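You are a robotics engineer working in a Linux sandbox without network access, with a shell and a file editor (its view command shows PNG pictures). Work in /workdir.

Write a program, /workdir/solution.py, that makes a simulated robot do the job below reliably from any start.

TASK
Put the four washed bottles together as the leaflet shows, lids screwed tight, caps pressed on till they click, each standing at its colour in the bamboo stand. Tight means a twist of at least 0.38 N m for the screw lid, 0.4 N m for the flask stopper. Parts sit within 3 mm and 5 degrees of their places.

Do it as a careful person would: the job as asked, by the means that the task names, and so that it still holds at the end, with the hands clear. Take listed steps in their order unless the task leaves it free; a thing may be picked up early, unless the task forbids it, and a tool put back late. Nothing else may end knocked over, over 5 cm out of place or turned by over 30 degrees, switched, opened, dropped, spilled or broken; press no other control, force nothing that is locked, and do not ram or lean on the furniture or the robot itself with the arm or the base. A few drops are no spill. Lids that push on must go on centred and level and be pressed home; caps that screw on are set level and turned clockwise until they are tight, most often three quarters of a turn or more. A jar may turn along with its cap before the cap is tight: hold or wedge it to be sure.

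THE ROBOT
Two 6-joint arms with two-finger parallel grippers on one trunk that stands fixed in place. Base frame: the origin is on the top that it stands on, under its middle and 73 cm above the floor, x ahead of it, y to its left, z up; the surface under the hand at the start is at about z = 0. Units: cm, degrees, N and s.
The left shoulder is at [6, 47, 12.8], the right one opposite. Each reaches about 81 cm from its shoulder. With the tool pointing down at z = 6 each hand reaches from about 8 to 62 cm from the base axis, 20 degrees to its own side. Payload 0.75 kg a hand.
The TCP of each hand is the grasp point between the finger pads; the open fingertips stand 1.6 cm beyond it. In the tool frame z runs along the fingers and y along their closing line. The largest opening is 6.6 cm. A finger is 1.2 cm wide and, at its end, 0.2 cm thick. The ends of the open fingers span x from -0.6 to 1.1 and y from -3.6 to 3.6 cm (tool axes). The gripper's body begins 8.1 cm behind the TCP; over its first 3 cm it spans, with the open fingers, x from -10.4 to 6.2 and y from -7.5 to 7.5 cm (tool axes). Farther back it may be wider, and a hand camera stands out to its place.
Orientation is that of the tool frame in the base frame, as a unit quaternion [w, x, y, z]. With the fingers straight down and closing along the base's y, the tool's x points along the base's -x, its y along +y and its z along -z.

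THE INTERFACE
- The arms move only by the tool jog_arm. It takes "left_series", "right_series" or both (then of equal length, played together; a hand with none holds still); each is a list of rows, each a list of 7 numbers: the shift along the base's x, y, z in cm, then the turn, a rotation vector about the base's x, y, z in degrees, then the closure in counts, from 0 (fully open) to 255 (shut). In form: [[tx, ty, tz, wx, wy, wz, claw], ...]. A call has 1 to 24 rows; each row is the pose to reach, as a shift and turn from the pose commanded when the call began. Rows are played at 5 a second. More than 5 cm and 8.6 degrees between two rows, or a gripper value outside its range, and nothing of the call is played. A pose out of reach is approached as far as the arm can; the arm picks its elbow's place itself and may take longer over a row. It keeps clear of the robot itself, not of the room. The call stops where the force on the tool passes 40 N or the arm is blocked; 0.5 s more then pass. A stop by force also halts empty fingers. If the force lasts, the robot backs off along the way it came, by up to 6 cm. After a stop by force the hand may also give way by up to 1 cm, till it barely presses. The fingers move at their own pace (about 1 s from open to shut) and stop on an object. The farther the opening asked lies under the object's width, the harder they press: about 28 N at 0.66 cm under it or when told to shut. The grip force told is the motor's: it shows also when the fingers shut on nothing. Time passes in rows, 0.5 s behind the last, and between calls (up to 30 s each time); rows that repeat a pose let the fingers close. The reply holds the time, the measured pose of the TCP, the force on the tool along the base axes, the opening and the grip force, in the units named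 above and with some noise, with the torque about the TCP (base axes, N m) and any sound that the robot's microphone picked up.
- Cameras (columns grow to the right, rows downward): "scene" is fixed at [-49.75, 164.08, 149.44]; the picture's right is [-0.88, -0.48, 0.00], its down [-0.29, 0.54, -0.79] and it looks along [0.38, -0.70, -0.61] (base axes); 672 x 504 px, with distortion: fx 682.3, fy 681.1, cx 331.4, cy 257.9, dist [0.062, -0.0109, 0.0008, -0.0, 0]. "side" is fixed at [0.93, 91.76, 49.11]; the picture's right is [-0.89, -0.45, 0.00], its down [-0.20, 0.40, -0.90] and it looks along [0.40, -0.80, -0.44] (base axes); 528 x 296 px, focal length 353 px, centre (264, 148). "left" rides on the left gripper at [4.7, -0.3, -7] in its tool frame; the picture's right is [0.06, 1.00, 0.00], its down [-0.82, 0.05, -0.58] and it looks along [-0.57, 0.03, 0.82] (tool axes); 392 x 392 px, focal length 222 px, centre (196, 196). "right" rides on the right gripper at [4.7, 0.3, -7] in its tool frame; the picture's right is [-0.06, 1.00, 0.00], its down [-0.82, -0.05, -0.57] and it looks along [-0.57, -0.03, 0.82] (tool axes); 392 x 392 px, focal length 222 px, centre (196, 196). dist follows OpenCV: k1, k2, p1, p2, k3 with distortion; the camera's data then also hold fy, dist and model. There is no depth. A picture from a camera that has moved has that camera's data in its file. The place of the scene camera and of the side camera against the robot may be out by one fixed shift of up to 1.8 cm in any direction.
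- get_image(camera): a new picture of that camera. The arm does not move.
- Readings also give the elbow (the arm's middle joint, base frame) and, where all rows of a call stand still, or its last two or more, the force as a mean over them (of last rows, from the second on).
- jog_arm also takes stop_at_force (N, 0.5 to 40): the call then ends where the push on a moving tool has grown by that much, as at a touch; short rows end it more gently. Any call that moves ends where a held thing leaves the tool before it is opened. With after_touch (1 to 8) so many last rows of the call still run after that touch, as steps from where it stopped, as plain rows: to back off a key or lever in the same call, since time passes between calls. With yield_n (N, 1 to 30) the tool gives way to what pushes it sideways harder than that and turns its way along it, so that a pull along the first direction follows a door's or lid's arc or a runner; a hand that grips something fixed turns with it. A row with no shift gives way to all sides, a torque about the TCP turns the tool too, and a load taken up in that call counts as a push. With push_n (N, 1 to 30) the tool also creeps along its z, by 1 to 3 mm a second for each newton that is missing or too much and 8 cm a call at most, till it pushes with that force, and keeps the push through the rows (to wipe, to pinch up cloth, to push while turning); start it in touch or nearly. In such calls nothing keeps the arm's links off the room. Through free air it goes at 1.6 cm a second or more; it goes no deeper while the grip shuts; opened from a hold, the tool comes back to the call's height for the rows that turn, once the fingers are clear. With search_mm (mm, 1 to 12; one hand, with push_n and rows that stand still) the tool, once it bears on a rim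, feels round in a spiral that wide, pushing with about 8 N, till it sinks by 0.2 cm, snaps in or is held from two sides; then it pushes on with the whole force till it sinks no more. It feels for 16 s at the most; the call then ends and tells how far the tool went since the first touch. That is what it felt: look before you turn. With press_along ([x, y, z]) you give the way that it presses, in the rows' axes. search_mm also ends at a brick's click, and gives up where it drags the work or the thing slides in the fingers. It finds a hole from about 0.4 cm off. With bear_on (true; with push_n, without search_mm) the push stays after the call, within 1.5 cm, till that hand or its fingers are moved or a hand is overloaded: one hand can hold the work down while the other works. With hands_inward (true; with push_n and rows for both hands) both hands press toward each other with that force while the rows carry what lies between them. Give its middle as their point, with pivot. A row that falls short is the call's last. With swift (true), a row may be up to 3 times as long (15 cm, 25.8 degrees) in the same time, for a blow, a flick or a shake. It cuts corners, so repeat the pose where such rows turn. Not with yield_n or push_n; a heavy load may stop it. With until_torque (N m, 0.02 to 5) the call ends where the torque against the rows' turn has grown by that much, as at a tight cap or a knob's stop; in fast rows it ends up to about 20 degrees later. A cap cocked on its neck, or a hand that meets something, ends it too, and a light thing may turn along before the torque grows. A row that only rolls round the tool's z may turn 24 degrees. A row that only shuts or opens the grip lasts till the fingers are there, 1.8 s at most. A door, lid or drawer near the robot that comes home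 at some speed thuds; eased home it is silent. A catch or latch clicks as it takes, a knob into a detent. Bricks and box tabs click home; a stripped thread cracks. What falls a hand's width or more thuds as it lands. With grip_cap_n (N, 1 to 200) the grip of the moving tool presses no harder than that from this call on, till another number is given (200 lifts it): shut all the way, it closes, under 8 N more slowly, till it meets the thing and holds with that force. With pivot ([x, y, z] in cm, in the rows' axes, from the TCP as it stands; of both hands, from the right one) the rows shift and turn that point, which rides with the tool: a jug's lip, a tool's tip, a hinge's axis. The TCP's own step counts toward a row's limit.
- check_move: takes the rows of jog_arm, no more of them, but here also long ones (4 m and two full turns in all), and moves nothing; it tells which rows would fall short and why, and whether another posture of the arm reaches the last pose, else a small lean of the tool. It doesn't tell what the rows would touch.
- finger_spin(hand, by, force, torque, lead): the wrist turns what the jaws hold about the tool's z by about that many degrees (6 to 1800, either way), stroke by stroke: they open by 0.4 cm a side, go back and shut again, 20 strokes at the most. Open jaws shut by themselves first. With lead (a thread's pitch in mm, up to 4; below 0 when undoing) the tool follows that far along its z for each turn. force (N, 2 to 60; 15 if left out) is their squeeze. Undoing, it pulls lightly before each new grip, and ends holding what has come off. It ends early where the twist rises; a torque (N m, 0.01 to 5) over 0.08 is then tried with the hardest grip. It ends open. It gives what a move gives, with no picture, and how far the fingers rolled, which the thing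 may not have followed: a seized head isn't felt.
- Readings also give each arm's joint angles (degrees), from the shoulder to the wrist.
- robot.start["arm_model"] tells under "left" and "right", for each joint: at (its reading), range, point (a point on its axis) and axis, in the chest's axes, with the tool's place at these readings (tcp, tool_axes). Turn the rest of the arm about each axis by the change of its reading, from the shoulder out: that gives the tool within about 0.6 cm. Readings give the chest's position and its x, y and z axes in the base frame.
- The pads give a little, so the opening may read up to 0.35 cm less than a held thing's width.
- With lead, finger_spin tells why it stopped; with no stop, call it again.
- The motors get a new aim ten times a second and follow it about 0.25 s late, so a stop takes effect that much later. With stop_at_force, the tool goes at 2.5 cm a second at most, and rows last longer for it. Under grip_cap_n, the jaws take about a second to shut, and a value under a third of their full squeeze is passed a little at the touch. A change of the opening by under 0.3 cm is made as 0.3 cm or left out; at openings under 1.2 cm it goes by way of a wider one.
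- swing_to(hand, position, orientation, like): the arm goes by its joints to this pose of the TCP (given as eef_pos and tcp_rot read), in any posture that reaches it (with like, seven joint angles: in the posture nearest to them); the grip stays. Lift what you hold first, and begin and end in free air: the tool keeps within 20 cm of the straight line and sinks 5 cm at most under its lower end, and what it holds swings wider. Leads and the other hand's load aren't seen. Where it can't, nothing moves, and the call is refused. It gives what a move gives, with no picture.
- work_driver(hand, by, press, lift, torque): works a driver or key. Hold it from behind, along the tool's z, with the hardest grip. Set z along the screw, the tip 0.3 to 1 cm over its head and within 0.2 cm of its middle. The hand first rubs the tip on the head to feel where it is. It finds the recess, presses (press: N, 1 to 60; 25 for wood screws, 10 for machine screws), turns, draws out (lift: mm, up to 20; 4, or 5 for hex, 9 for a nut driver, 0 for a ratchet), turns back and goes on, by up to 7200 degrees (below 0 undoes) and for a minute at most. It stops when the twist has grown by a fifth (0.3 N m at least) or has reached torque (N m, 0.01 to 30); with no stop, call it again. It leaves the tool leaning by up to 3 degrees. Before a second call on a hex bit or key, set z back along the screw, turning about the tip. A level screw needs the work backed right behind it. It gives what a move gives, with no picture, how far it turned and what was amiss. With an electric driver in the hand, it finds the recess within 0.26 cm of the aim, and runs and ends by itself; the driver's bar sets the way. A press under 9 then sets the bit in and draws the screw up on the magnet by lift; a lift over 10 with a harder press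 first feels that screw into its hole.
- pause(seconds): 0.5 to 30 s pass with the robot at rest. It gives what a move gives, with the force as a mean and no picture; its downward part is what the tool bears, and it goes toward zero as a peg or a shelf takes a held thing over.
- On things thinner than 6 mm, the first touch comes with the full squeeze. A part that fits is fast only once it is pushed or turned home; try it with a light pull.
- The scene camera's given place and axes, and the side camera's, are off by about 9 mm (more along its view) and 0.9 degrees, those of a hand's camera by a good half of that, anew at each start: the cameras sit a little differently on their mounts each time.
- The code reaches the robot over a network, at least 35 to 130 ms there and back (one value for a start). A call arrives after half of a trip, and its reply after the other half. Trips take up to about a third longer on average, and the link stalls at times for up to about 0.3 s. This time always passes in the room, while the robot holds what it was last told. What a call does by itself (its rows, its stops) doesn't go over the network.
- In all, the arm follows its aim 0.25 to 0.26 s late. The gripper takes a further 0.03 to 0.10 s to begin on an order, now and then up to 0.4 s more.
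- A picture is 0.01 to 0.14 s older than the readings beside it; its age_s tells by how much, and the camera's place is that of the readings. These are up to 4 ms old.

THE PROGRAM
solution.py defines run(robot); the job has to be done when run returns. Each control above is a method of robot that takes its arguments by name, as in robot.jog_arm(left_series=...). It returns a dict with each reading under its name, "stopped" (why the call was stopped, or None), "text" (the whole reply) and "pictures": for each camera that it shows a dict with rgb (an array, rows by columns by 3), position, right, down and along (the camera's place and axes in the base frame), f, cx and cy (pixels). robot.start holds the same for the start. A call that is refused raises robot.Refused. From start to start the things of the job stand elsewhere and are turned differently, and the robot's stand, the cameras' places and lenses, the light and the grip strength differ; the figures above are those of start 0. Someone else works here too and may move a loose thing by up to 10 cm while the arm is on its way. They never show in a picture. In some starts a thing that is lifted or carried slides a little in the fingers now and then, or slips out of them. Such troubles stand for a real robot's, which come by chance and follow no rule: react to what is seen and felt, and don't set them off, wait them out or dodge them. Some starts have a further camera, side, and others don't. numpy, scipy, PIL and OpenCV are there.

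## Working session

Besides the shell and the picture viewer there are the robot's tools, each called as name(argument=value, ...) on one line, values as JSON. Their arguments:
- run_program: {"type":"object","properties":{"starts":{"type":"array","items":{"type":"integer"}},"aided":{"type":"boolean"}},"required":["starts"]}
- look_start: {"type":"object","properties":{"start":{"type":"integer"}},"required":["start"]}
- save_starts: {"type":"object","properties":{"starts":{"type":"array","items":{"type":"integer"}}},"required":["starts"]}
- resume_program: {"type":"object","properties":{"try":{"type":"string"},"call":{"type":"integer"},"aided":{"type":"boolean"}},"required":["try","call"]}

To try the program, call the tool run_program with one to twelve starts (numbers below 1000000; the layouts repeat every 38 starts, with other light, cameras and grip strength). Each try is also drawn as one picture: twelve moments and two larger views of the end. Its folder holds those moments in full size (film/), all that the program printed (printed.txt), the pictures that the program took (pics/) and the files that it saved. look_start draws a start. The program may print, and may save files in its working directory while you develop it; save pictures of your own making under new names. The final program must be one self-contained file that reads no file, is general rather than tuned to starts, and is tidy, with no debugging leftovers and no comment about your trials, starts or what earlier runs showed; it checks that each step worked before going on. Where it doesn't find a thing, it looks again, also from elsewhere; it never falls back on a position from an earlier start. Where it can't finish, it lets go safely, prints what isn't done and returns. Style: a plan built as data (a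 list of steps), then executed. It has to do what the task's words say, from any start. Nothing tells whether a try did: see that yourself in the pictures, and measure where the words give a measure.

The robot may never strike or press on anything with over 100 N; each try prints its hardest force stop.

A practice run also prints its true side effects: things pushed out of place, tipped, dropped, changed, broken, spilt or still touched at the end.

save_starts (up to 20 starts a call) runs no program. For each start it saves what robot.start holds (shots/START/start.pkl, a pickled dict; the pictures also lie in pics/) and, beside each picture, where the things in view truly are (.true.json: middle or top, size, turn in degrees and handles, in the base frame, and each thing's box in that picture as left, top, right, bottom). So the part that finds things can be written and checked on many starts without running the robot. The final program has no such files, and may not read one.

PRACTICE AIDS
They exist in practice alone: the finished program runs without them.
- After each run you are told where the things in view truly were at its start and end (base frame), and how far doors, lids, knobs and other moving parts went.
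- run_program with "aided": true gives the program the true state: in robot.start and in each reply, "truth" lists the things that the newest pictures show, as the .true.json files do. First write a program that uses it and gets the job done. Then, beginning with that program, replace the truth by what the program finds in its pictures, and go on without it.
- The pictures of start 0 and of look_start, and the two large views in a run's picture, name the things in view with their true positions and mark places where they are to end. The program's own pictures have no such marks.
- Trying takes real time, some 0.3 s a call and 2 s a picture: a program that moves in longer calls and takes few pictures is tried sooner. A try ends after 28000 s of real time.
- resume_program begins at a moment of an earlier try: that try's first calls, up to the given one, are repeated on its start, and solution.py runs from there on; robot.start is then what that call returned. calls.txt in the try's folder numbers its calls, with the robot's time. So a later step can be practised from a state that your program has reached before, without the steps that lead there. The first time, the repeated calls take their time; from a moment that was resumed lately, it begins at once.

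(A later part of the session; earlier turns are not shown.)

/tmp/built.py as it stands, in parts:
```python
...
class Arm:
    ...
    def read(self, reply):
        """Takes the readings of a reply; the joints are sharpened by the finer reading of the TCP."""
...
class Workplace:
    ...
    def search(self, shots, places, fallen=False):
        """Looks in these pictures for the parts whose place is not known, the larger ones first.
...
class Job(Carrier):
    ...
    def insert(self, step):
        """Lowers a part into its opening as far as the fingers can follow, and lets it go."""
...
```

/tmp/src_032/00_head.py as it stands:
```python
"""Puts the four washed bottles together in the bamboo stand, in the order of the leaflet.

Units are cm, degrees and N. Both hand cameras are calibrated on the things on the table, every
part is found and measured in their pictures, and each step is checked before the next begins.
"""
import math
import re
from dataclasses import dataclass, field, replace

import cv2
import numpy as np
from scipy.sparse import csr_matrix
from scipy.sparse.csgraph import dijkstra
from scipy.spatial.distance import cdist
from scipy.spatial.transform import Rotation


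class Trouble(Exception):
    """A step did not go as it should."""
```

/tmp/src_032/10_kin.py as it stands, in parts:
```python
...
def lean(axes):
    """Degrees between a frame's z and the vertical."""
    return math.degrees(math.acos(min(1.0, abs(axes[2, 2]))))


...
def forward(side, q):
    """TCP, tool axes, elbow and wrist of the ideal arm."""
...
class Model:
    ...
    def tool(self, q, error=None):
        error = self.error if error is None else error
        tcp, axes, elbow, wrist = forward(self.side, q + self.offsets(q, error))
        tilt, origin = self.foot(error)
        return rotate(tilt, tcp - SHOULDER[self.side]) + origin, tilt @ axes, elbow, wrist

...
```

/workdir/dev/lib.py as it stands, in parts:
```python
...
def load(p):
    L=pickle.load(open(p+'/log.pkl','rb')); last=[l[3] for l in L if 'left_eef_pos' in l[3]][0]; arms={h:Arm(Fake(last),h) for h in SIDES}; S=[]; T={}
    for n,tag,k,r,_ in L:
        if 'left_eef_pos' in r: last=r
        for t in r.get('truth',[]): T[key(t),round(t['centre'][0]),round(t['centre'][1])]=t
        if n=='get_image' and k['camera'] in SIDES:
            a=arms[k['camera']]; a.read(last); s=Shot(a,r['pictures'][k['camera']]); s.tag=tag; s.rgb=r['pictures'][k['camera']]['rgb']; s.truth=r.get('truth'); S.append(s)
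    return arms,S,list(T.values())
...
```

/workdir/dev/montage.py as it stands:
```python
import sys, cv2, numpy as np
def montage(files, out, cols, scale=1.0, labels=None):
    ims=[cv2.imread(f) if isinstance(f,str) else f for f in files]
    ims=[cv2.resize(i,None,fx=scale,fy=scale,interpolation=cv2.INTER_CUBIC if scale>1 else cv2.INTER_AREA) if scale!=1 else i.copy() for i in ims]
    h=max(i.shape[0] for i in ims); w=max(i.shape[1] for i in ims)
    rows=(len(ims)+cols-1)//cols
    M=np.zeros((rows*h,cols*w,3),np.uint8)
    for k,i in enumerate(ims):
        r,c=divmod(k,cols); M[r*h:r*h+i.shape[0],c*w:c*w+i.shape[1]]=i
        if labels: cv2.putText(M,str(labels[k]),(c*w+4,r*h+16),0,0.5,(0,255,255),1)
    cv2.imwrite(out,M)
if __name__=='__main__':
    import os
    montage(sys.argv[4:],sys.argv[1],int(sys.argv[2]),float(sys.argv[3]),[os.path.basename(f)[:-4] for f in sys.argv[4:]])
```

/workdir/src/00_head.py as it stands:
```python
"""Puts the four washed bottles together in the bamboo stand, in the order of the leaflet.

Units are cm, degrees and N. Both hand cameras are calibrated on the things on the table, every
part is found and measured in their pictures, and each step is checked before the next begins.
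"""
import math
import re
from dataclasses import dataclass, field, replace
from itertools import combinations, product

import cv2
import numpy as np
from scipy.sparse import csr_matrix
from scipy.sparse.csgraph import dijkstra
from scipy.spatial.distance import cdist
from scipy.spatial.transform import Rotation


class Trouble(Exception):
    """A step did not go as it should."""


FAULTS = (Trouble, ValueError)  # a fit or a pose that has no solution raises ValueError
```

```bash
cd /workdir; d=runs/035_start62; ls $d | head -12; awk '/== state 14/,/TROUBLE/' $d/notes.txt | cut -c1-170 | tail -32; sed -n '505,532p' $d/log.txt | cut -c1-220
```

```text
calls.txt
dbg
film
film.png
log.txt
notes.txt
pics
printed.txt
solution.py
state_00.pkl
state_01.pkl
state_02.pkl
 459  589.9 held stopper [-0.01 0.00 0.01] [0.02 -0.02 -0.00] 0.86 
 459  589.9 measure tea flask [0.01 0.03 -0.01] 0.54 51.62 0.76 | true [0.50 -0.02 0.14] tilt 0 yaw -140.0
 460  591.5 lower stopper [-0.04 -0.03 0.10] [1.30 -0.50 10.20]
 461  592.5 set on [-0.00 -0.08 -0.77]
 464  595.0 measure tea flask [-0.08 -0.01 -0.03] 0.56 52.89 0.88 | true [0.47 -0.01 0.18] tilt 0 yaw -140.0
 464  595.0 inspect stopper [0.02 -0.01 0.05] 0.93 0.70 64.00 0.94 
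 466  596.9 measure stopper [0.02 0.03 0.07] 0.70 68.78 0.97 
 470  606.1 run down stopper left 16.21 130 0.11 [-0.04 -0.12 -0.25]
 476  616.5 measure stopper [0.23 -0.24 -0.15] 0.49 60.98 1.00 
 480  625.6 run down stopper left 16.11 130 0.07 [-0.22 -0.07 -0.21]
 486  635.8 measure stopper [0.01 0.01 -0.16] 0.48 66.97 0.94 
 490  645.2 run down stopper left 16.10 130 0.11 [-0.03 0.00 -0.27]
 496  655.4 measure stopper [-0.02 -0.04 -0.12] 0.62 66.97 0.97 
 500  663.9 run down stopper left 8.21 110 0.32 [-0.26 0.02 -0.19]
 506  673.2 measure stopper [-0.01 0.14 -0.09] 0.66 62.50 0.98 
 511  681.3   twist 9.60 0.13 [0.04 -0.01 0.14] [4.30 -4.20 4.30]
 512  682.1   twist 10.20 0.11 [0.06 -0.08 0.12] [5.40 -5.80 6.40]
 513  682.8   twist 10.80 0.25 [0.11 0.03 0.27] [5.70 -4.70 6.70]
 514  683.8   twist 11.40 0.26 [0.11 0.01 0.28] [5.30 -4.10 5.10]
 515  684.6   twist 12.00 0.39 [-0.24 0.07 0.34] [2.90 -0.60 5.70]
 516  685.4   twist 12.50 0.08 [0.03 0.20 0.08] [5.00 -4.10 7.10]
 517  686.6   twist 12.50 0.19 [0.04 0.11 0.19] [2.70 0.80 5.50]
 518  688.0   twist 12.50 0.29 [-0.04 -0.12 0.29] [0.30 5.10 2.70]
 519  688.7   twist 12.50 0.30 [-0.11 -0.12 0.28] [1.60 5.60 4.20]
 520  690.0   twist 12.50 0.10 [-0.13 -0.15 0.08] [-0.90 9.00 -0.10]
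 521  690.8   twist 12.50 0.35 [-0.17 0.06 0.31] [1.60 4.40 8.80]
 522  691.8   twist 12.50 0.11 [-0.13 -0.03 0.09] [-1.40 9.10 2.00]
 523  693.1   twist 12.50 0.19 [0.07 0.17 0.20] [1.80 4.10 6.60]
 524  694.4   twist 12.50 -0.01 [-0.26 0.11 -0.06] [-0.30 12.00 5.80]
   ! 525 stopped in row 2 (left hand): the held thing left the tool; the comman 
 530  703.3 measure stopper [-0.22 0.17 0.05] 0.04 5.03 0.08 
 530  703.3 TROUBLE the stopper is not seen on its bottle
718 t958.5 jog_arm left rows 9 {} p [25.0, 11.1, 31.76] F [-3.4, 5.2, -4.0] T [0.12, 0.07, -0.01] w 6.58 None 
720 t960.8 jog_arm left rows 8 {} p [40.47, 25.36, 31.78] F [-4.6, 2.2, -3.8] T [-0.04, -0.09, 0.01] w 6.58 None 
722 t963.3 jog_arm left rows 9 {} p [46.62, 46.91, 31.93] F [9.0, 0.2, 5.6] T [0.0, 0.13, 0.0] w 6.58 None 
724 t966.8 jog_arm left rows 9 {} p [24.68, 46.93, 33.08] F [3.5, 1.0, 3.8] T [0.01, -0.11, -0.03] w 6.58 None 
725 t967.6 jog_arm right rows 1 {} p [24.39, -46.66, 32.99] F [0.0, -0.6, 3.0] T [0.04, 0.06, 0.05] w 6.61 None 
726 t969.0 jog_arm right rows 4 {} p [24.89, -51.25, 32.81] F [-3.2, 2.2, -5.6] T [-0.03, -0.18, 0.02] w 6.61 None 
728 t970.9 jog_arm right rows 6 {} p [24.23, -40.76, 33.14] F [-0.7, 0.1, -4.7] T [0.07, -0.14, -0.01] w 6.61 None 
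730 t973.0 jog_arm right rows 7 {} p [18.13, -31.92, 32.81] F [1.1, -0.2, 1.4] T [0.01, -0.1, 0.01] w 6.61 None 
732 t975.2 jog_arm right rows 7 {} p [7.42, -24.74, 33.12] F [0.0, -4.1, -4.3] T [-0.11, 0.03, -0.01] w 6.61 None 
734 t977.7 jog_arm right rows 9 {} p [24.92, -11.25, 32.12] F [-3.6, -7.6, -5.7] T [-0.14, 0.0, -0.01] w 6.61 None 
736 t980.0 jog_arm right rows 8 {} p [40.08, -25.59, 32.14] F [4.6, 4.1, 5.0] T [-0.08, 0.03, 0.02] w 6.61 None 
738 t982.5 jog_arm right rows 9 {} p [46.39, -46.88, 32.02] F [-4.8, 0.2, -3.7] T [0.04, -0.15, 0.04] w 6.61 None 
740 t986.6 jog_arm right rows 9 {} p [24.23, -46.74, 33.18] F [4.2, 0.6, 3.9] T [0.02, -0.19, -0.01] w 6.61 None 
741 t987.3 jog_arm left rows 1 {} p [24.68, 46.9, 32.77] F [-0.8, 0.3, 1.0] T [0.01, 0.03, 0.0] w 6.58 None 
742 t989.1 jog_arm left rows 6 {} p [36.29, 52.2, 29.73] F [-5.8, -1.5, -3.7] T [-0.04, 0.1, 0.0] w 6.58 None 
744 t991.6 jog_arm left rows 9 {} p [52.16, 35.43, 30.98] F [-8.9, 2.2, -5.9] T [-0.02, -0.1, -0.02] w 6.58 None 
746 t993.7 jog_arm left rows 7 {} p [35.25, 38.42, 26.78] F [5.9, -1.3, 4.1] T [0.02, 0.08, -0.04] w 6.58 None 
748 t995.8 jog_arm left rows 7 {} p [27.38, 24.81, 26.67] F [-0.6, 2.2, 0.2] T [0.14, 0.05, -0.02] w 6.58 None 
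750 t997.9 jog_arm left rows 7 {} p [14.24, 15.38, 26.77] F [-0.7, 5.3, -3.8] T [0.1, 0.01, 0.05] w 6.58 None 
752 t999.7 jog_arm left rows 6 {} p [15.36, 1.32, 28.81] F [-1.2, 8.7, -5.4] T [-0.02, -0.05, 0.02] w 6.58 None 
754 t1002.4 jog_arm left rows 10 {} p [-0.44, 23.37, 32.97] F [-1.0, -4.5, 4.1] T [-0.11, 0.03, 0.03] w 6.58 None 
756 t1004.5 jog_arm left rows 7 {} p [11.88, 31.39, 30.02] F [0.8, -3.8, 2.3] T [-0.13, -0.01, 0.02] w 6.58 None 
758 t1007.7 jog_arm left rows 13 {} p [21.37, 50.27, 31.74] F [-1.8, -1.0, -4.5] T [0.03, -0.13, 0.04] w 6.58 None 
760 t1011.4 jog_arm left rows 4 {} p [24.73, 46.77, 32.82] F [-0.8, 0.3, -3.5] T [0.03, 0.18, 0.02] w 6.58 None 
761 t1015.4 jog_arm right rows 17 {} p [53.33, -16.73, 8.94] F [-7.7, -4.2, -0.6] T [-0.12, 0.11, 0.13] w 6.61 None 
763 t1019.1 jog_arm right rows 15 {} p [46.2, -19.07, 27.24] F [9.8, 6.2, 5.3] T [0.09, 0.0, 0.0] w 6.61 None 
765 t1021.4 jog_arm right rows 7 {} p [49.85, -21.6, 27.29] F [-11.2, -5.1, -6.8] T [0.0, -0.14, -0.05] w 6.61 None 
767 t1024.5 jog_arm right rows 12 {} p [44.76, -15.24, 27.11] F [4.8, 4.5, 2.2] T [0.09, -0.02, 0.08] w 6.61 None 
```

```bash
cd /workdir; d=runs/035_start62; awk '$1>=505 && $1<=531' $d/log.txt | cut -c1-330 | sed 's/jog_arm left//' | sed "s/{'pivot.*}/piv/"; ls $d/dbg | grep -E "^05(0|3)"
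```

```text
505 t673.2  rows 16 {} p [37.49, 9.78, 22.44] F [8.2, -7.8, 3.8] T [0.09, 0.11, -0.03] w 6.58 None 
507 t674.5  rows 3 {} p [37.39, 9.94, 21.36] F [7.1, -8.4, 3.8] T [0.13, 0.02, 0.01] w 6.58 None 
508 t676.0  rows 5 {} p [37.43, 9.9, 18.26] F [6.9, -7.7, 2.9] T [0.12, 0.13, 0.02] w 6.58 None 
509 t677.7  rows 1 {} p [37.44, 9.98, 18.18] F [5.8, -6.0, 0.2] T [0.05, -0.03, 0.02] w 4.9 None 
510 t680.5  rows 7 {'push_n': 12, 'press_along': [0.0, 0.0, -1.0]} p [34.68, 10.25, 17.12] F [2.1, -0.6, 2.7] T [-0.04, -0.29, -0.04] w 4.65 None 
511 t681.3  rows 1 piv p [34.64, 10.19, 17.15] F [4.3, -4.2, 4.3] T [0.04, -0.01, 0.14] w 4.65 None 
512 t682.1  rows 1 piv p [34.5, 10.26, 17.15] F [5.4, -5.8, 6.4] T [0.06, -0.08, 0.12] w 4.65 None 
513 t682.8  rows 1 piv p [34.3, 10.32, 17.16] F [5.7, -4.7, 6.7] T [0.11, 0.03, 0.27] w 4.65 None 
514 t683.8  rows 1 piv p [34.26, 10.33, 17.15] F [5.3, -4.1, 5.1] T [0.11, 0.01, 0.28] w 4.65 None 
515 t684.6  rows 1 piv p [34.1, 10.32, 17.19] F [2.9, -0.6, 5.7] T [-0.24, 0.07, 0.34] w 4.62 None 
516 t685.4  rows 1 piv p [34.03, 10.37, 17.24] F [5.0, -4.1, 7.1] T [0.03, 0.2, 0.08] w 4.48 None 
517 t686.6  rows 1 piv p [33.91, 10.43, 17.31] F [2.7, 0.8, 5.5] T [0.04, 0.11, 0.19] w 4.31 None 
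518 t688.0  rows 1 piv p [33.89, 10.5, 17.35] F [0.3, 5.1, 2.7] T [-0.04, -0.12, 0.29] w 4.17 None 
519 t688.7  rows 1 piv p [33.93, 10.55, 17.42] F [1.6, 5.6, 4.2] T [-0.11, -0.12, 0.28] w 4.09 None 
520 t690.0  rows 1 piv p [33.92, 10.55, 17.53] F [-0.9, 9.0, -0.1] T [-0.13, -0.15, 0.08] w 3.86 None 
521 t690.8  rows 1 piv p [33.91, 10.55, 17.58] F [1.6, 4.4, 8.8] T [-0.17, 0.06, 0.31] w 3.72 None 
522 t691.8  rows 1 piv p [33.94, 10.57, 17.71] F [-1.4, 9.1, 2.0] T [-0.13, -0.03, 0.09] w 3.39 None 
523 t693.1  rows 1 piv p [34.0, 10.53, 17.8] F [1.8, 4.1, 6.6] T [0.07, 0.17, 0.2] w 3.16 None 
524 t694.4  rows 1 piv p [34.12, 10.68, 17.91] F [-0.3, 12.0, 5.8] T [-0.26, 0.11, -0.06] w 2.13 None 
525 t695.4  rows 6 {'push_n': 3, 'press_along': [0.0, 0.0, -1.0]} p [35.02, 10.83, 17.77] F [6.2, -3.5, 6.0] T [-0.01, 0.17, 0.03] w 0.0 stopped in row 2 (left hand): the held thing left the tool; the commanded pose is now the measured one stopped in row 2 (left hand): the held thing left the tool; the commanded pose
526 t696.9  rows 1 {} p [35.05, 11.26, 17.54] F [4.0, 1.2, 0.8] T [-0.05, 0.09, 0.15] w 6.58 None 
527 t699.3  rows 9 {} p [36.39, 9.45, 22.85] F [-7.1, 7.1, -4.5] T [-0.08, -0.1, 0.02] w 6.58 None 
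528 t700.1  rows 1 {} p [37.0, 9.93, 22.62] F [-6.1, 7.0, -4.3] T [-0.12, -0.06, 0.0] w 6.58 None 
529 t703.3  rows 13 {} p [37.28, 9.93, 22.56] F [5.7, -6.5, 2.9] T [0.01, 0.09, -0.04] w 6.58 None 
531 t704.8  rows 4 {} p [35.97, 16.42, 26.88] F [-0.8, -0.6, -3.7] T [-0.07, -0.11, -0.01] w 6.58 None 
0506_measure.jpg
0506_measure.pkl
0530_measure.jpg
0530_measure.pkl
0532_measure.jpg
0532_measure.pkl
0534_inspect.jpg
0534_inspect.pkl
0534_measure.jpg
0534_measure.pkl
0536_inspect.jpg
0536_inspect.pkl
0536_measure.jpg
0536_measure.pkl
0538_inspect.jpg
0538_inspect.pkl
0538_measure.jpg
0538_measure.pkl
```

```bash
cd /workdir; cat > dev/tw.py <<'E'
import sys,glob,re,pickle,numpy as np
sys.path.insert(0,'/workdir/dev')
exec(open('/workdir/src/00_head.py').read()+open('/workdir/src/10_kin.py').read())
for run in sorted(sum([glob.glob(f'/workdir/runs/{a}_start*') for a in sys.argv[1:]],[]),key=lambda p:int(p.split('start')[1])):
    W={}
    for l in open(run+'/log.txt'):
        m=re.match(r'(\d+) .* w (\S+) ',l)
        if m: W[int(m[1])]=float(m[2])
    N=open(run+'/notes.txt').read().split('\n'); last=None; cur=None; R=[]
    for l in N:
        w=l.split()
        if len(w)>3 and w[2]=='measure': last=int(w[0]); cur=None
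        if len(w)>3 and w[2]=='twist':
            if cur is None: cur=[last,[]]; R.append(cur)
            cur[1].append((int(w[0]),float(w[3]),float(w[4])))
    out=[]
    for n,T in R:
        D=pickle.load(open(f'{run}/dbg/{n:04d}_measure.pkl','rb')); tool=forward(D['side'],D['q'])[1]; sa=D['things']['stand'][1]
        d=-np.sign(sa[0,1])*sa[:,1]
        a=np.degrees(np.arctan2(np.cross(tool[:,1],d)[2],tool[:,1]@d)); a=(a+90)%180-90
        c0=T[0][0]
        out.append(f"{D['name'][:1]}{D['side'][0]} a{a:.0f} t{lean(tool):.0f} n{len(T)} {max(t[2] for t in T):.2f} w{W[c0-1]-W[c0-2]:+.2f}/{W[T[-1][0]]-W[c0-2]:+.2f}")
    print(run.split('start')[1],' | '.join(out))
E
python3 dev/tw.py 035
```

```text
55 yr a-0 t11 n2 0.71 w+0.00/+0.00 | sl a-66 t28 n14 0.41 w+0.00/+0.00 | sl a-66 t28 n14 0.40 w+0.00/+0.00 | sl a-66 t24 n14 0.57 w+0.00/+0.00 | sl a-66 t28 n14 0.35 w+0.00/-0.03 | sl a-66 t24 n9 0.66 w+0.00/+0.04 | bl a-52 t4 n10 0.73 w+0.00/+0.00 | gl a-60 t4 n7 0.79 w+0.00/-0.03
56 yr a10 t4 n5 0.74 w+0.00/+0.00 | sr a-28 t4 n6 0.82 w+0.00/-0.03 | br a-5 t12 n8 1.05 w+0.00/+0.00 | gl a-60 t3 n6 0.72 w+0.00/+0.00
57 yl a78 t2 n8 0.67 w+0.00/+0.00 | sl a-41 t2 n4 0.72 w+0.00/+0.00 | bl a-53 t2 n8 0.71 w-0.02/-0.02 | gr a-5 t23 n3 0.83 w+0.00/+0.00
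58 yr a4 t21 n4 0.85 w+0.00/+0.00 | sl a-70 t27 n7 0.67 w+0.00/+0.00 | bl a-56 t3 n8 0.69 w+0.00/+0.00 | gl a-54 t2 n5 0.79 w+0.00/+0.00
59 yl a-77 t22 n8 0.82 w+0.00/+0.00 | sl a-42 t3 n6 1.06 w+0.00/+0.00 | bl a-50 t2 n5 0.75 w+0.00/+0.00 | gl a-50 t3 n4 0.73 w+0.00/+0.00
60 yr a10 t3 n4 0.75 w+0.00/-0.05 | sr a-29 t3 n5 0.74 w+0.02/+0.00 | br a-15 t3 n4 0.66 w+0.00/+0.00 | gl a-67 t14 n8 0.88 w-0.02/-0.02
61 yr a-2 t3 n3 0.82 w+0.00/+0.00 | sr a-27 t22 n1 0.69 w+0.00/+0.02 | bl a-54 t15 n12 0.68 w+0.00/+0.00 | gl a-51 t4 n7 0.89 w+0.00/-0.01
62 yl a-77 t17 n11 0.71 w+0.00/-0.05 | sl a-43 t2 n14 0.39 w-0.25/-2.77
63 yr a5 t3 n3 0.71 w+0.00/-0.05 | sr a-22 t3 n2 0.72 w+0.00/+0.03 | bl a-41 t16 n9 0.72 w+0.00/+0.00 | gl a-47 t1 n7 0.89 w+0.00/+0.00
64 yr a-2 t3 n4 0.81 w+0.00/+0.00 | sl a-67 t23 n11 0.70 w+0.00/+0.00 | bl a-53 t1 n7 0.68 w+0.00/-0.03 | gl a-61 t1 n5 0.79 w+0.00/+0.00
65 yr a23 t3 n2 0.79 w+0.00/+0.00 | sr a-26 t3 n4 0.88 w+0.00/-0.04 | br a-14 t9 n6 0.78 w+0.00/+0.00 | gl a-68 t29 n14 0.44 w+0.00/+0.00 | gl a-68 t28 n8 0.70 w+0.00/+0.00
66 yr a-15 t14 n3 0.97 w+0.00/+0.00 | sl a-47 t2 n6 1.05 w+0.00/+0.00 | bl a-46 t3 n4 0.68 w+0.00/+0.00 | gl a-57 t4 n4 0.67 w+0.00/+0.00
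```

```bash
cd /workdir; for s in 58 65 60; do echo "== $s"; grep -B7 -A3 TROUBLE runs/035_start$s/notes.txt | cut -c1-175; done
```

```text
== 58
 377  496.4 measure filter bottle [0.09 0.02 0.00] 0.31 12.36 0.31 | true [-0.43 0.21 0.04] tilt 0 yaw 171.0
 382  501.5 lower yellow lid [-0.08 -0.17 0.42] [0.70 -2.50 2.70]
 383  502.5 set on [-0.07 -0.19 -0.54]
 387  506.6 measure filter bottle [-0.06 0.22 0.04] 0.53 8.86 0.81 | true [-0.38 0.01 0.00] tilt 0 yaw 171.0
 387  506.6 inspect yellow lid [-0.03 0.11 0.04] 0.66 0.56 115.27 0.71 
 390  515.7 measure yellow lid [-0.15 0.17 0.11] 0.54 107.66 0.69 
   ! 395 stopped in row 1 (right hand): the force on the tool passed its limit  
 395  521.6 TROUBLE the right arm was stopped: stopped in row 1 (right hand): the force on the tool passed its limit at 41 N (the readings are from after the stop); the comman
 401  534.0 measure stand [0.14 0.05 0.05] 0.74 58.43 0.91 | true [-0.37 0.11 -0.01] tilt 0 yaw -90.0
 404  541.4 measure filter bottle [-0.03 -0.08 -0.02] 0.50 11.70 0.73 | true [-0.42 0.09 0.01] tilt 0 yaw 170.0
 404  541.4 inspect yellow lid [-0.01 -0.06 0.42] 0.80 0.31 85.89 0.60 
== 65
 634  918.5 measure infuser bottle [-0.04 -0.06 -0.07] 0.46 42.67 0.69 | true [-0.29 -0.19 -0.10] tilt 0 yaw -26.0
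 640  924.4 lower green lid [0.05 0.02 0.28] [7.10 7.40 2.00]
 641  925.5 set on [0.11 0.11 -0.82]
 645  929.5 measure infuser bottle [0.09 0.11 0.02] 0.47 24.05 0.71 | true [-0.28 -0.19 -0.11] tilt 0 yaw -26.0
 645  929.5 inspect green lid [0.00 0.03 -0.09] 0.23 0.49 116.71 0.76 | true [-0.29 -0.22 -0.03] tilt 0 yaw 136.0
 648  938.4 measure green lid [0.05 0.06 -0.12] 0.32 85.65 0.56 | true [-0.33 -0.25 0.01] tilt 0 yaw 136.0
   ! 653 stopped in row 1 (left hand): the force on the tool passed its limit a 
 653  944.6 TROUBLE the left arm was stopped: stopped in row 1 (left hand): the force on the tool passed its limit at 40 N (the readings are from after the stop); the commande
 658  955.2 measure stand [0.06 -0.17 -0.07] 0.64 71.21 0.88 | true [-0.45 -0.18 -0.05] tilt 0 yaw -90.0
 661  963.2 measure infuser bottle [-0.03 0.06 -0.05] 0.52 18.65 0.75 | true [-0.35 -0.14 -0.00] tilt 0 yaw -26.0
 661  963.2 inspect green lid [0.04 -0.03 0.39] 0.65 0.35 95.63 0.69 | true [-0.37 -0.13 0.05] tilt 0 yaw 136.0
== 60
 685  956.5 measure green lid [-0.22 0.16 -0.03] 0.27 57.86 0.37 | true [-0.14 -0.04 -0.19] tilt 0 yaw -69.0
 689  965.3 run down green lid left 28.12 110 0.18 [-0.14 -0.30 -0.08]
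 695  974.4 measure green lid [-0.03 -0.17 -0.06] 0.24 55.74 0.36 | true [-0.12 -0.07 -0.24] tilt 0 yaw -180.0
 699  983.2 run down green lid left 28.44 110 0.16 [-0.07 -0.17 -0.05]
 705  992.4 measure green lid [-0.04 -0.02 -0.07] 0.25 56.83 0.37 | true [-0.08 -0.06 -0.37] tilt 0 yaw 70.0
 709 1001.2 run down green lid left 28.18 110 0.18 [-0.08 -0.15 -0.08]
 715 1010.4 measure green lid [-0.18 -0.05 -0.02] 0.21 50.14 0.33 | true [0.10 -0.10 -0.45] tilt 0 yaw -40.0
 715 1010.4 TROUBLE the green lid is not seen on its bottle
 719 1019.5 measure stand [0.20 -0.18 -0.17] 0.62 64.04 0.89 | true [-0.30 0.21 -0.06] tilt 0 yaw -91.0
 722 1027.1 measure infuser bottle [0.19 -0.18 0.07] 0.58 21.76 0.81 | true [-0.48 0.20 -0.12] tilt 0 yaw -171.0
 722 1027.1 inspect green lid [-0.05 0.12 0.00] 0.51 0.49 95.02 0.70 | true [-0.40 0.08 -0.08] tilt 0 yaw -40.0
```

```bash
cd /workdir; awk '$1>=388 && $1<=397' runs/035_start58/log.txt | cut -c1-200; awk '$1>=647 && $1<=654' runs/035_start65/log.txt | cut -c1-200; python3 dev/montage.py /tmp/m.png 3 0.8 runs/035_start58/dbg/0390_measure.jpg runs/035_start65/dbg/0648_measure.jpg runs/035_start60/dbg/0715_measure.jpg
```

```text
388 t511.5 jog_arm left rows 20 {} p [23.47, 46.81, 33.27] F [4.6, 0.2, 5.2] T [0.02, -0.13, 0.07] w 6.6 None 
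389 t515.7 jog_arm right rows 18 {} p [44.35, -7.44, 23.72] F [-7.4, -6.3, -2.7] T [-0.13, 0.06, 0.06] w 3.35 None 
391 t517.3 jog_arm right rows 4 {} p [44.05, -7.27, 22.58] F [11.1, 7.6, 2.6] T [-0.06, 0.11, 0.11] w 3.35 None 
392 t519.0 jog_arm right rows 5 {} p [43.77, -7.26, 22.26] F [5.8, 3.3, 14.8] T [-0.17, 0.26, 0.09] w 3.35 None 
393 t519.9 jog_arm right rows 1 {} p [43.91, -7.16, 22.25] F [-10.3, -9.8, 24.7] T [-0.17, 0.3, -0.02] w 3.35 None 
394 t520.7 jog_arm right rows 1 {} p [43.93, -7.14, 22.23] F [-7.6, -8.9, 38.2] T [-0.36, 0.61, 0.05] w 3.35 None 
395 t521.6 jog_arm right rows 1 {} p [43.98, -6.97, 22.32] F [5.2, 4.8, 7.1] T [-0.2, 0.16, 0.07] w 3.35 stopped in row 1 (right hand): the force on the tool passed its limit at 41 N (the readings are
396 t523.0 jog_arm right rows 4 {} p [44.03, -7.65, 23.83] F [-6.7, -4.9, -4.0] T [0.11, -0.07, -0.01] w 3.35 None stops so far: 1, the hardest at 41 N
397 t524.4 jog_arm right rows 4 {} p [44.11, -8.26, 26.19] F [-8.1, -6.1, -4.5] T [0.09, -0.08, -0.05] w 3.35 None stops so far: 1, the hardest at 41 N
647 t938.4 jog_arm left rows 19 {} p [42.05, 0.37, 22.74] F [-5.5, 10.0, -3.5] T [0.1, 0.15, 0.02] w 3.35 None 
649 t940.1 jog_arm left rows 4 {} p [42.13, 0.29, 21.26] F [7.4, -12.4, 4.1] T [0.12, 0.09, 0.01] w 3.35 None 
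650 t941.8 jog_arm left rows 5 {} p [42.26, 0.45, 20.99] F [4.1, -8.4, 12.3] T [0.23, 0.08, 0.07] w 3.35 None 
651 t942.6 jog_arm left rows 1 {} p [42.29, 0.43, 20.98] F [-4.1, 3.3, 23.2] T [0.41, 0.05, 0.07] w 3.34 None 
652 t943.4 jog_arm left rows 1 {} p [42.33, 0.43, 20.96] F [-7.0, 8.4, 33.6] T [0.52, -0.01, 0.02] w 3.35 None 
653 t944.6 jog_arm left rows 1 {} p [42.39, 0.32, 21.03] F [-1.6, 2.4, 3.1] T [-0.01, -0.03, 0.01] w 3.35 stopped in row 1 (left hand): the force on the tool passed its limit at 40 N (the readings are
654 t946.1 jog_arm left rows 4 {} p [41.92, 0.53, 23.11] F [-0.1, 0.8, -2.6] T [-0.08, -0.14, -0.03] w 3.35 None stops so far: 1, the hardest at 40 N
```

View /tmp/m.png

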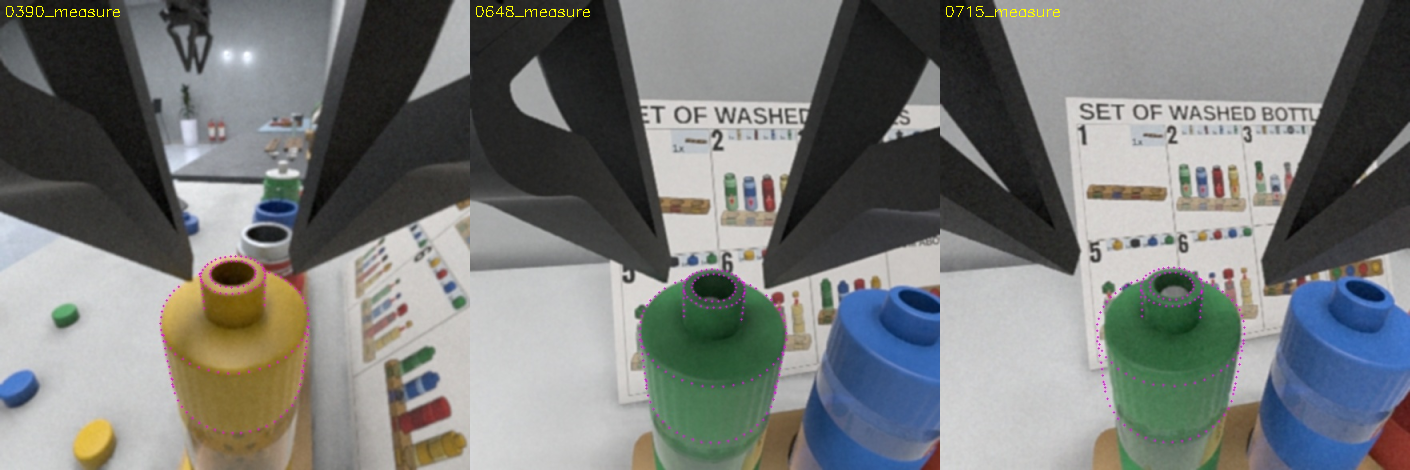

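```bash
cd /workdir; python3 - <<'E'
import glob,re,numpy as np
for run in sorted(glob.glob('/workdir/runs/035_start*')):
    L=[l for l in open(run+'/log.txt')]
    z=[float(re.search(r' p \[\S+ \S+ (\S+)\]',l)[1]) for l in L]
    print(run[-2:],'lean',[round(z[i]-z[i-1],2) for i,l in enumerate(L) if "'push_n': 12" in l],'run',np.round(np.percentile([z[i]-z[i-1] for i,l in enumerate(L) if "'push_n': 11" in l],[0,50,100]),2), 'sq',)
E
grep -m3 "finger_force" -r runs/035_start62/calls.txt | head -3; head -c 600 runs/035_start62/calls.txt
```

```text
55 lean [0.15, 0.21, 0.22, 0.27, 0.22, 0.3, 0.4, 0.46] run [-1.06 -0.49 -0.12] sq
56 lean [0.11, 0.08, 0.18, 0.11] run [-0.25 -0.15  0.45] sq
57 lean [0.11, 0.08, 0.08, 0.31] run [-0.29 -0.14  0.76] sq
58 lean [-0.02, 0.02, 0.07, 0.06] run [-0.69 -0.01  0.42] sq
59 lean [0.07, 0.06, 0.05, 0.05] run [-0.22 -0.12 -0.05] sq
60 lean [0.24, 0.24, 0.26, 0.02] run [-0.29 -0.09  0.3 ] sq
61 lean [0.0, 0.07, 0.36, 0.38] run [-1.21 -0.38 -0.13] sq
62 lean [0.05, -1.06] run [-0.3  -0.08  0.17] sq
63 lean [-0.01, 0.04, 0.01, 0.11] run [-0.29 -0.15  0.19] sq
64 lean [-0.03, 0.17, 0.19, 0.18] run [-0.24 -0.18 -0.06] sq
65 lean [0.08, 0.07, 0.09, 0.13, 0.12] run [-0.51 -0.15 -0.06] sq
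66 lean [0.31, -0.07, -0.09, -0.05] run [-0.19  0.08  0.79] sq
1 3.2 s jog_arm
2 7.2 s jog_arm
3 8.6 s jog_arm
4 8.6 s get_image
5 10.7 s jog_arm
6 10.7 s get_image
7 12.8 s jog_arm
8 12.8 s get_image
9 14.9 s jog_arm
10 14.9 s get_image
11 17.2 s jog_arm
12 17.2 s get_image
13 19.5 s jog_arm
14 19.5 s get_image
15 22.0 s jog_arm
16 22.1 s get_image
17 25.1 s jog_arm
18 25.4 s get_image
19 27.6 s jog_arm
20 27.7 s get_image
21 29.4 s jog_arm
22 29.4 s get_image
23 31.4 s jog_arm
24 31.5 s get_image
25 34.4 s jog_arm
26 34.4 s get_image
27 36.7 s jog_arm
28 39.0 s jog_arm
29 39.0 s get_image
30 41.1 s jog_arm
31 41.2 s get_image
32 43.2 s jog_arm
33 43.3 s
```

```bash
cd /workdir; grep -h "run down" runs/035_start55/notes.txt runs/035_start61/notes.txt | awk '{print $5,$6,$(NF-6),$(NF-5),$(NF-4),$(NF-3),$NF}' | column -c 200; grep -h "measure stopper" runs/035_start55/notes.txt | cut -c1-120 | head -14
```

```text
 486  671.2 measure stopper [0.13 0.05 0.01] 0.77 67.10 0.93 
 491  676.1 measure stopper [0.09 -0.00 0.11] 0.42 80.13 0.93 
 494  678.2 measure stopper [-0.03 0.01 -0.02] 0.72 80.18 0.93 
 514  706.8 measure stopper [0.10 -0.06 -0.30] 0.33 66.10 0.89 
 524  724.6 measure stopper [0.08 -0.22 -0.10] 0.54 62.60 0.86 
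 534  742.5 measure stopper [0.15 0.04 -0.13] 0.49 65.99 0.88 
 544  759.5 measure stopper [0.01 0.03 -0.07] 0.59 66.58 0.90 
 554  776.6 measure stopper [-0.01 -0.08 -0.08] 0.57 66.50 0.89 
 564  794.2 measure stopper [-0.00 0.07 -0.11] 0.60 59.82 0.84 
 589  823.6 measure stopper [-0.22 0.12 -0.01] 0.65 64.02 0.87 
 599  841.2 measure stopper [0.16 -0.22 -0.06] 0.69 64.05 0.91 
 623  869.7 measure stopper [-0.32 0.24 0.05] 0.64 62.70 0.85 
 634  888.4 measure stopper [0.04 -0.33 -0.02] 0.73 56.76 0.95 
 659  917.9 measure stopper [-0.03 0.22 0.05] 0.64 63.63 0.86 bash: column: command not found
```

```bash
cd /workdir; grep -h "run down" runs/035_start55/notes.txt runs/035_start61/notes.txt | awk '{printf "%s %s t%s %s %s | ", $5,$(NF-6),$(NF-5),$(NF-4),$NF}'; echo; grep -h "twist" runs/035_start55/notes.txt | awk '{printf "%s:%s ", $4,$5}' | fold -w 200
```

```text
yellow right t16.17 140 -0.25] | yellow right t16.16 140 -0.27] | yellow right t15.84 140 -0.35] | yellow right t15.95 140 -0.26] | stopper left t32.00 100 -0.14] | stopper left t32.22 100 -0.14] | stopper left t32.41 90 -0.10] | stopper left t32.14 90 -0.13] | stopper left t32.24 100 -0.09] | stopper left t32.29 100 -0.02] | stopper left t32.25 100 0.01] | stopper left t32.13 100 0.00] | stopper left t32.17 100 -0.00] | blue left t4.13 120 -0.34] | blue left t3.97 120 -0.22] | blue left t4.21 120 -0.25] | blue left t3.85 120 -0.25] | green left t0.19 120 -0.14] | green left t0.21 120 -0.12] | green left t0.19 120 -0.17] | green left t0.21 120 -0.13] | yellow right t0.16 160 -0.20] | yellow right t0.33 160 -0.24] | yellow right t0.29 160 -0.26] | stopper left t36.13 80 -0.03] | stopper left t35.32 80 -0.02] | stopper left t36.12 80 -0.03] | stopper left t36.21 80 -0.03] | stopper left t36.01 80 -0.04] | stopper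 left t36.23 80 -0.02] | blue left t11.76 60 -0.05] | blue left t20.41 70 -0.13] | blue left t19.81 70 -0.04] | blue left t12.26 60 -0.07] | blue left t12.06 60 -0.04] | blue left t12.15 60 -0.11] | blue left t11.92 60 -0.04] | blue left t12.19 60 0.01] | green left t0.09 120 -0.19] | green left t0.11 120 -0.18] | green left t0.15 120 -0.12] | green left t4.12 120 -0.27] | 
9.60:0.50 9.60:0.71 9.60:0.29 10.20:0.21 10.80:0.19 11.40:0.32 12.00:0.35 12.50:0.41 12.50:0.14 12.50:0.21 12.50:0.22 12.50:0.35 12.50:0.16 12.50:0.12 12.50:0.25 12.50:0.40 9.60:0.20 10.20:0.36 10.80:
0.35 11.40:0.27 12.00:0.15 12.60:0.31 12.86:0.40 12.86:0.30 12.86:0.13 12.86:0.04 12.86:0.20 12.86:0.33 12.86:0.20 12.86:0.10 9.60:0.30 10.20:0.22 10.80:0.14 11.40:0.33 12.00:0.41 12.60:0.35 13.20:0.1
5 13.21:0.30 13.21:0.45 13.21:0.43 13.21:0.14 13.21:0.16 13.21:0.35 13.21:0.57 9.60:0.31 10.20:0.33 10.80:0.30 11.40:0.22 12.00:0.18 12.60:0.34 13.20:0.29 13.57:0.29 13.57:0.10 13.57:0.20 13.57:0.28 1
3.57:0.35 13.57:0.18 13.57:0.11 9.60:0.30 10.20:0.22 10.80:0.22 11.40:0.33 12.00:0.32 12.60:0.27 13.20:0.18 13.80:0.34 13.93:0.66 9.60:0.34 10.20:0.33 10.80:0.21 11.40:0.20 12.00:0.35 12.50:0.43 12.50
:0.54 12.50:0.61 12.50:0.64 12.50:0.73 9.60:0.39 10.20:0.37 10.80:0.21 11.40:0.34 12.00:0.55 12.00:0.60 12.00:0.79 
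```

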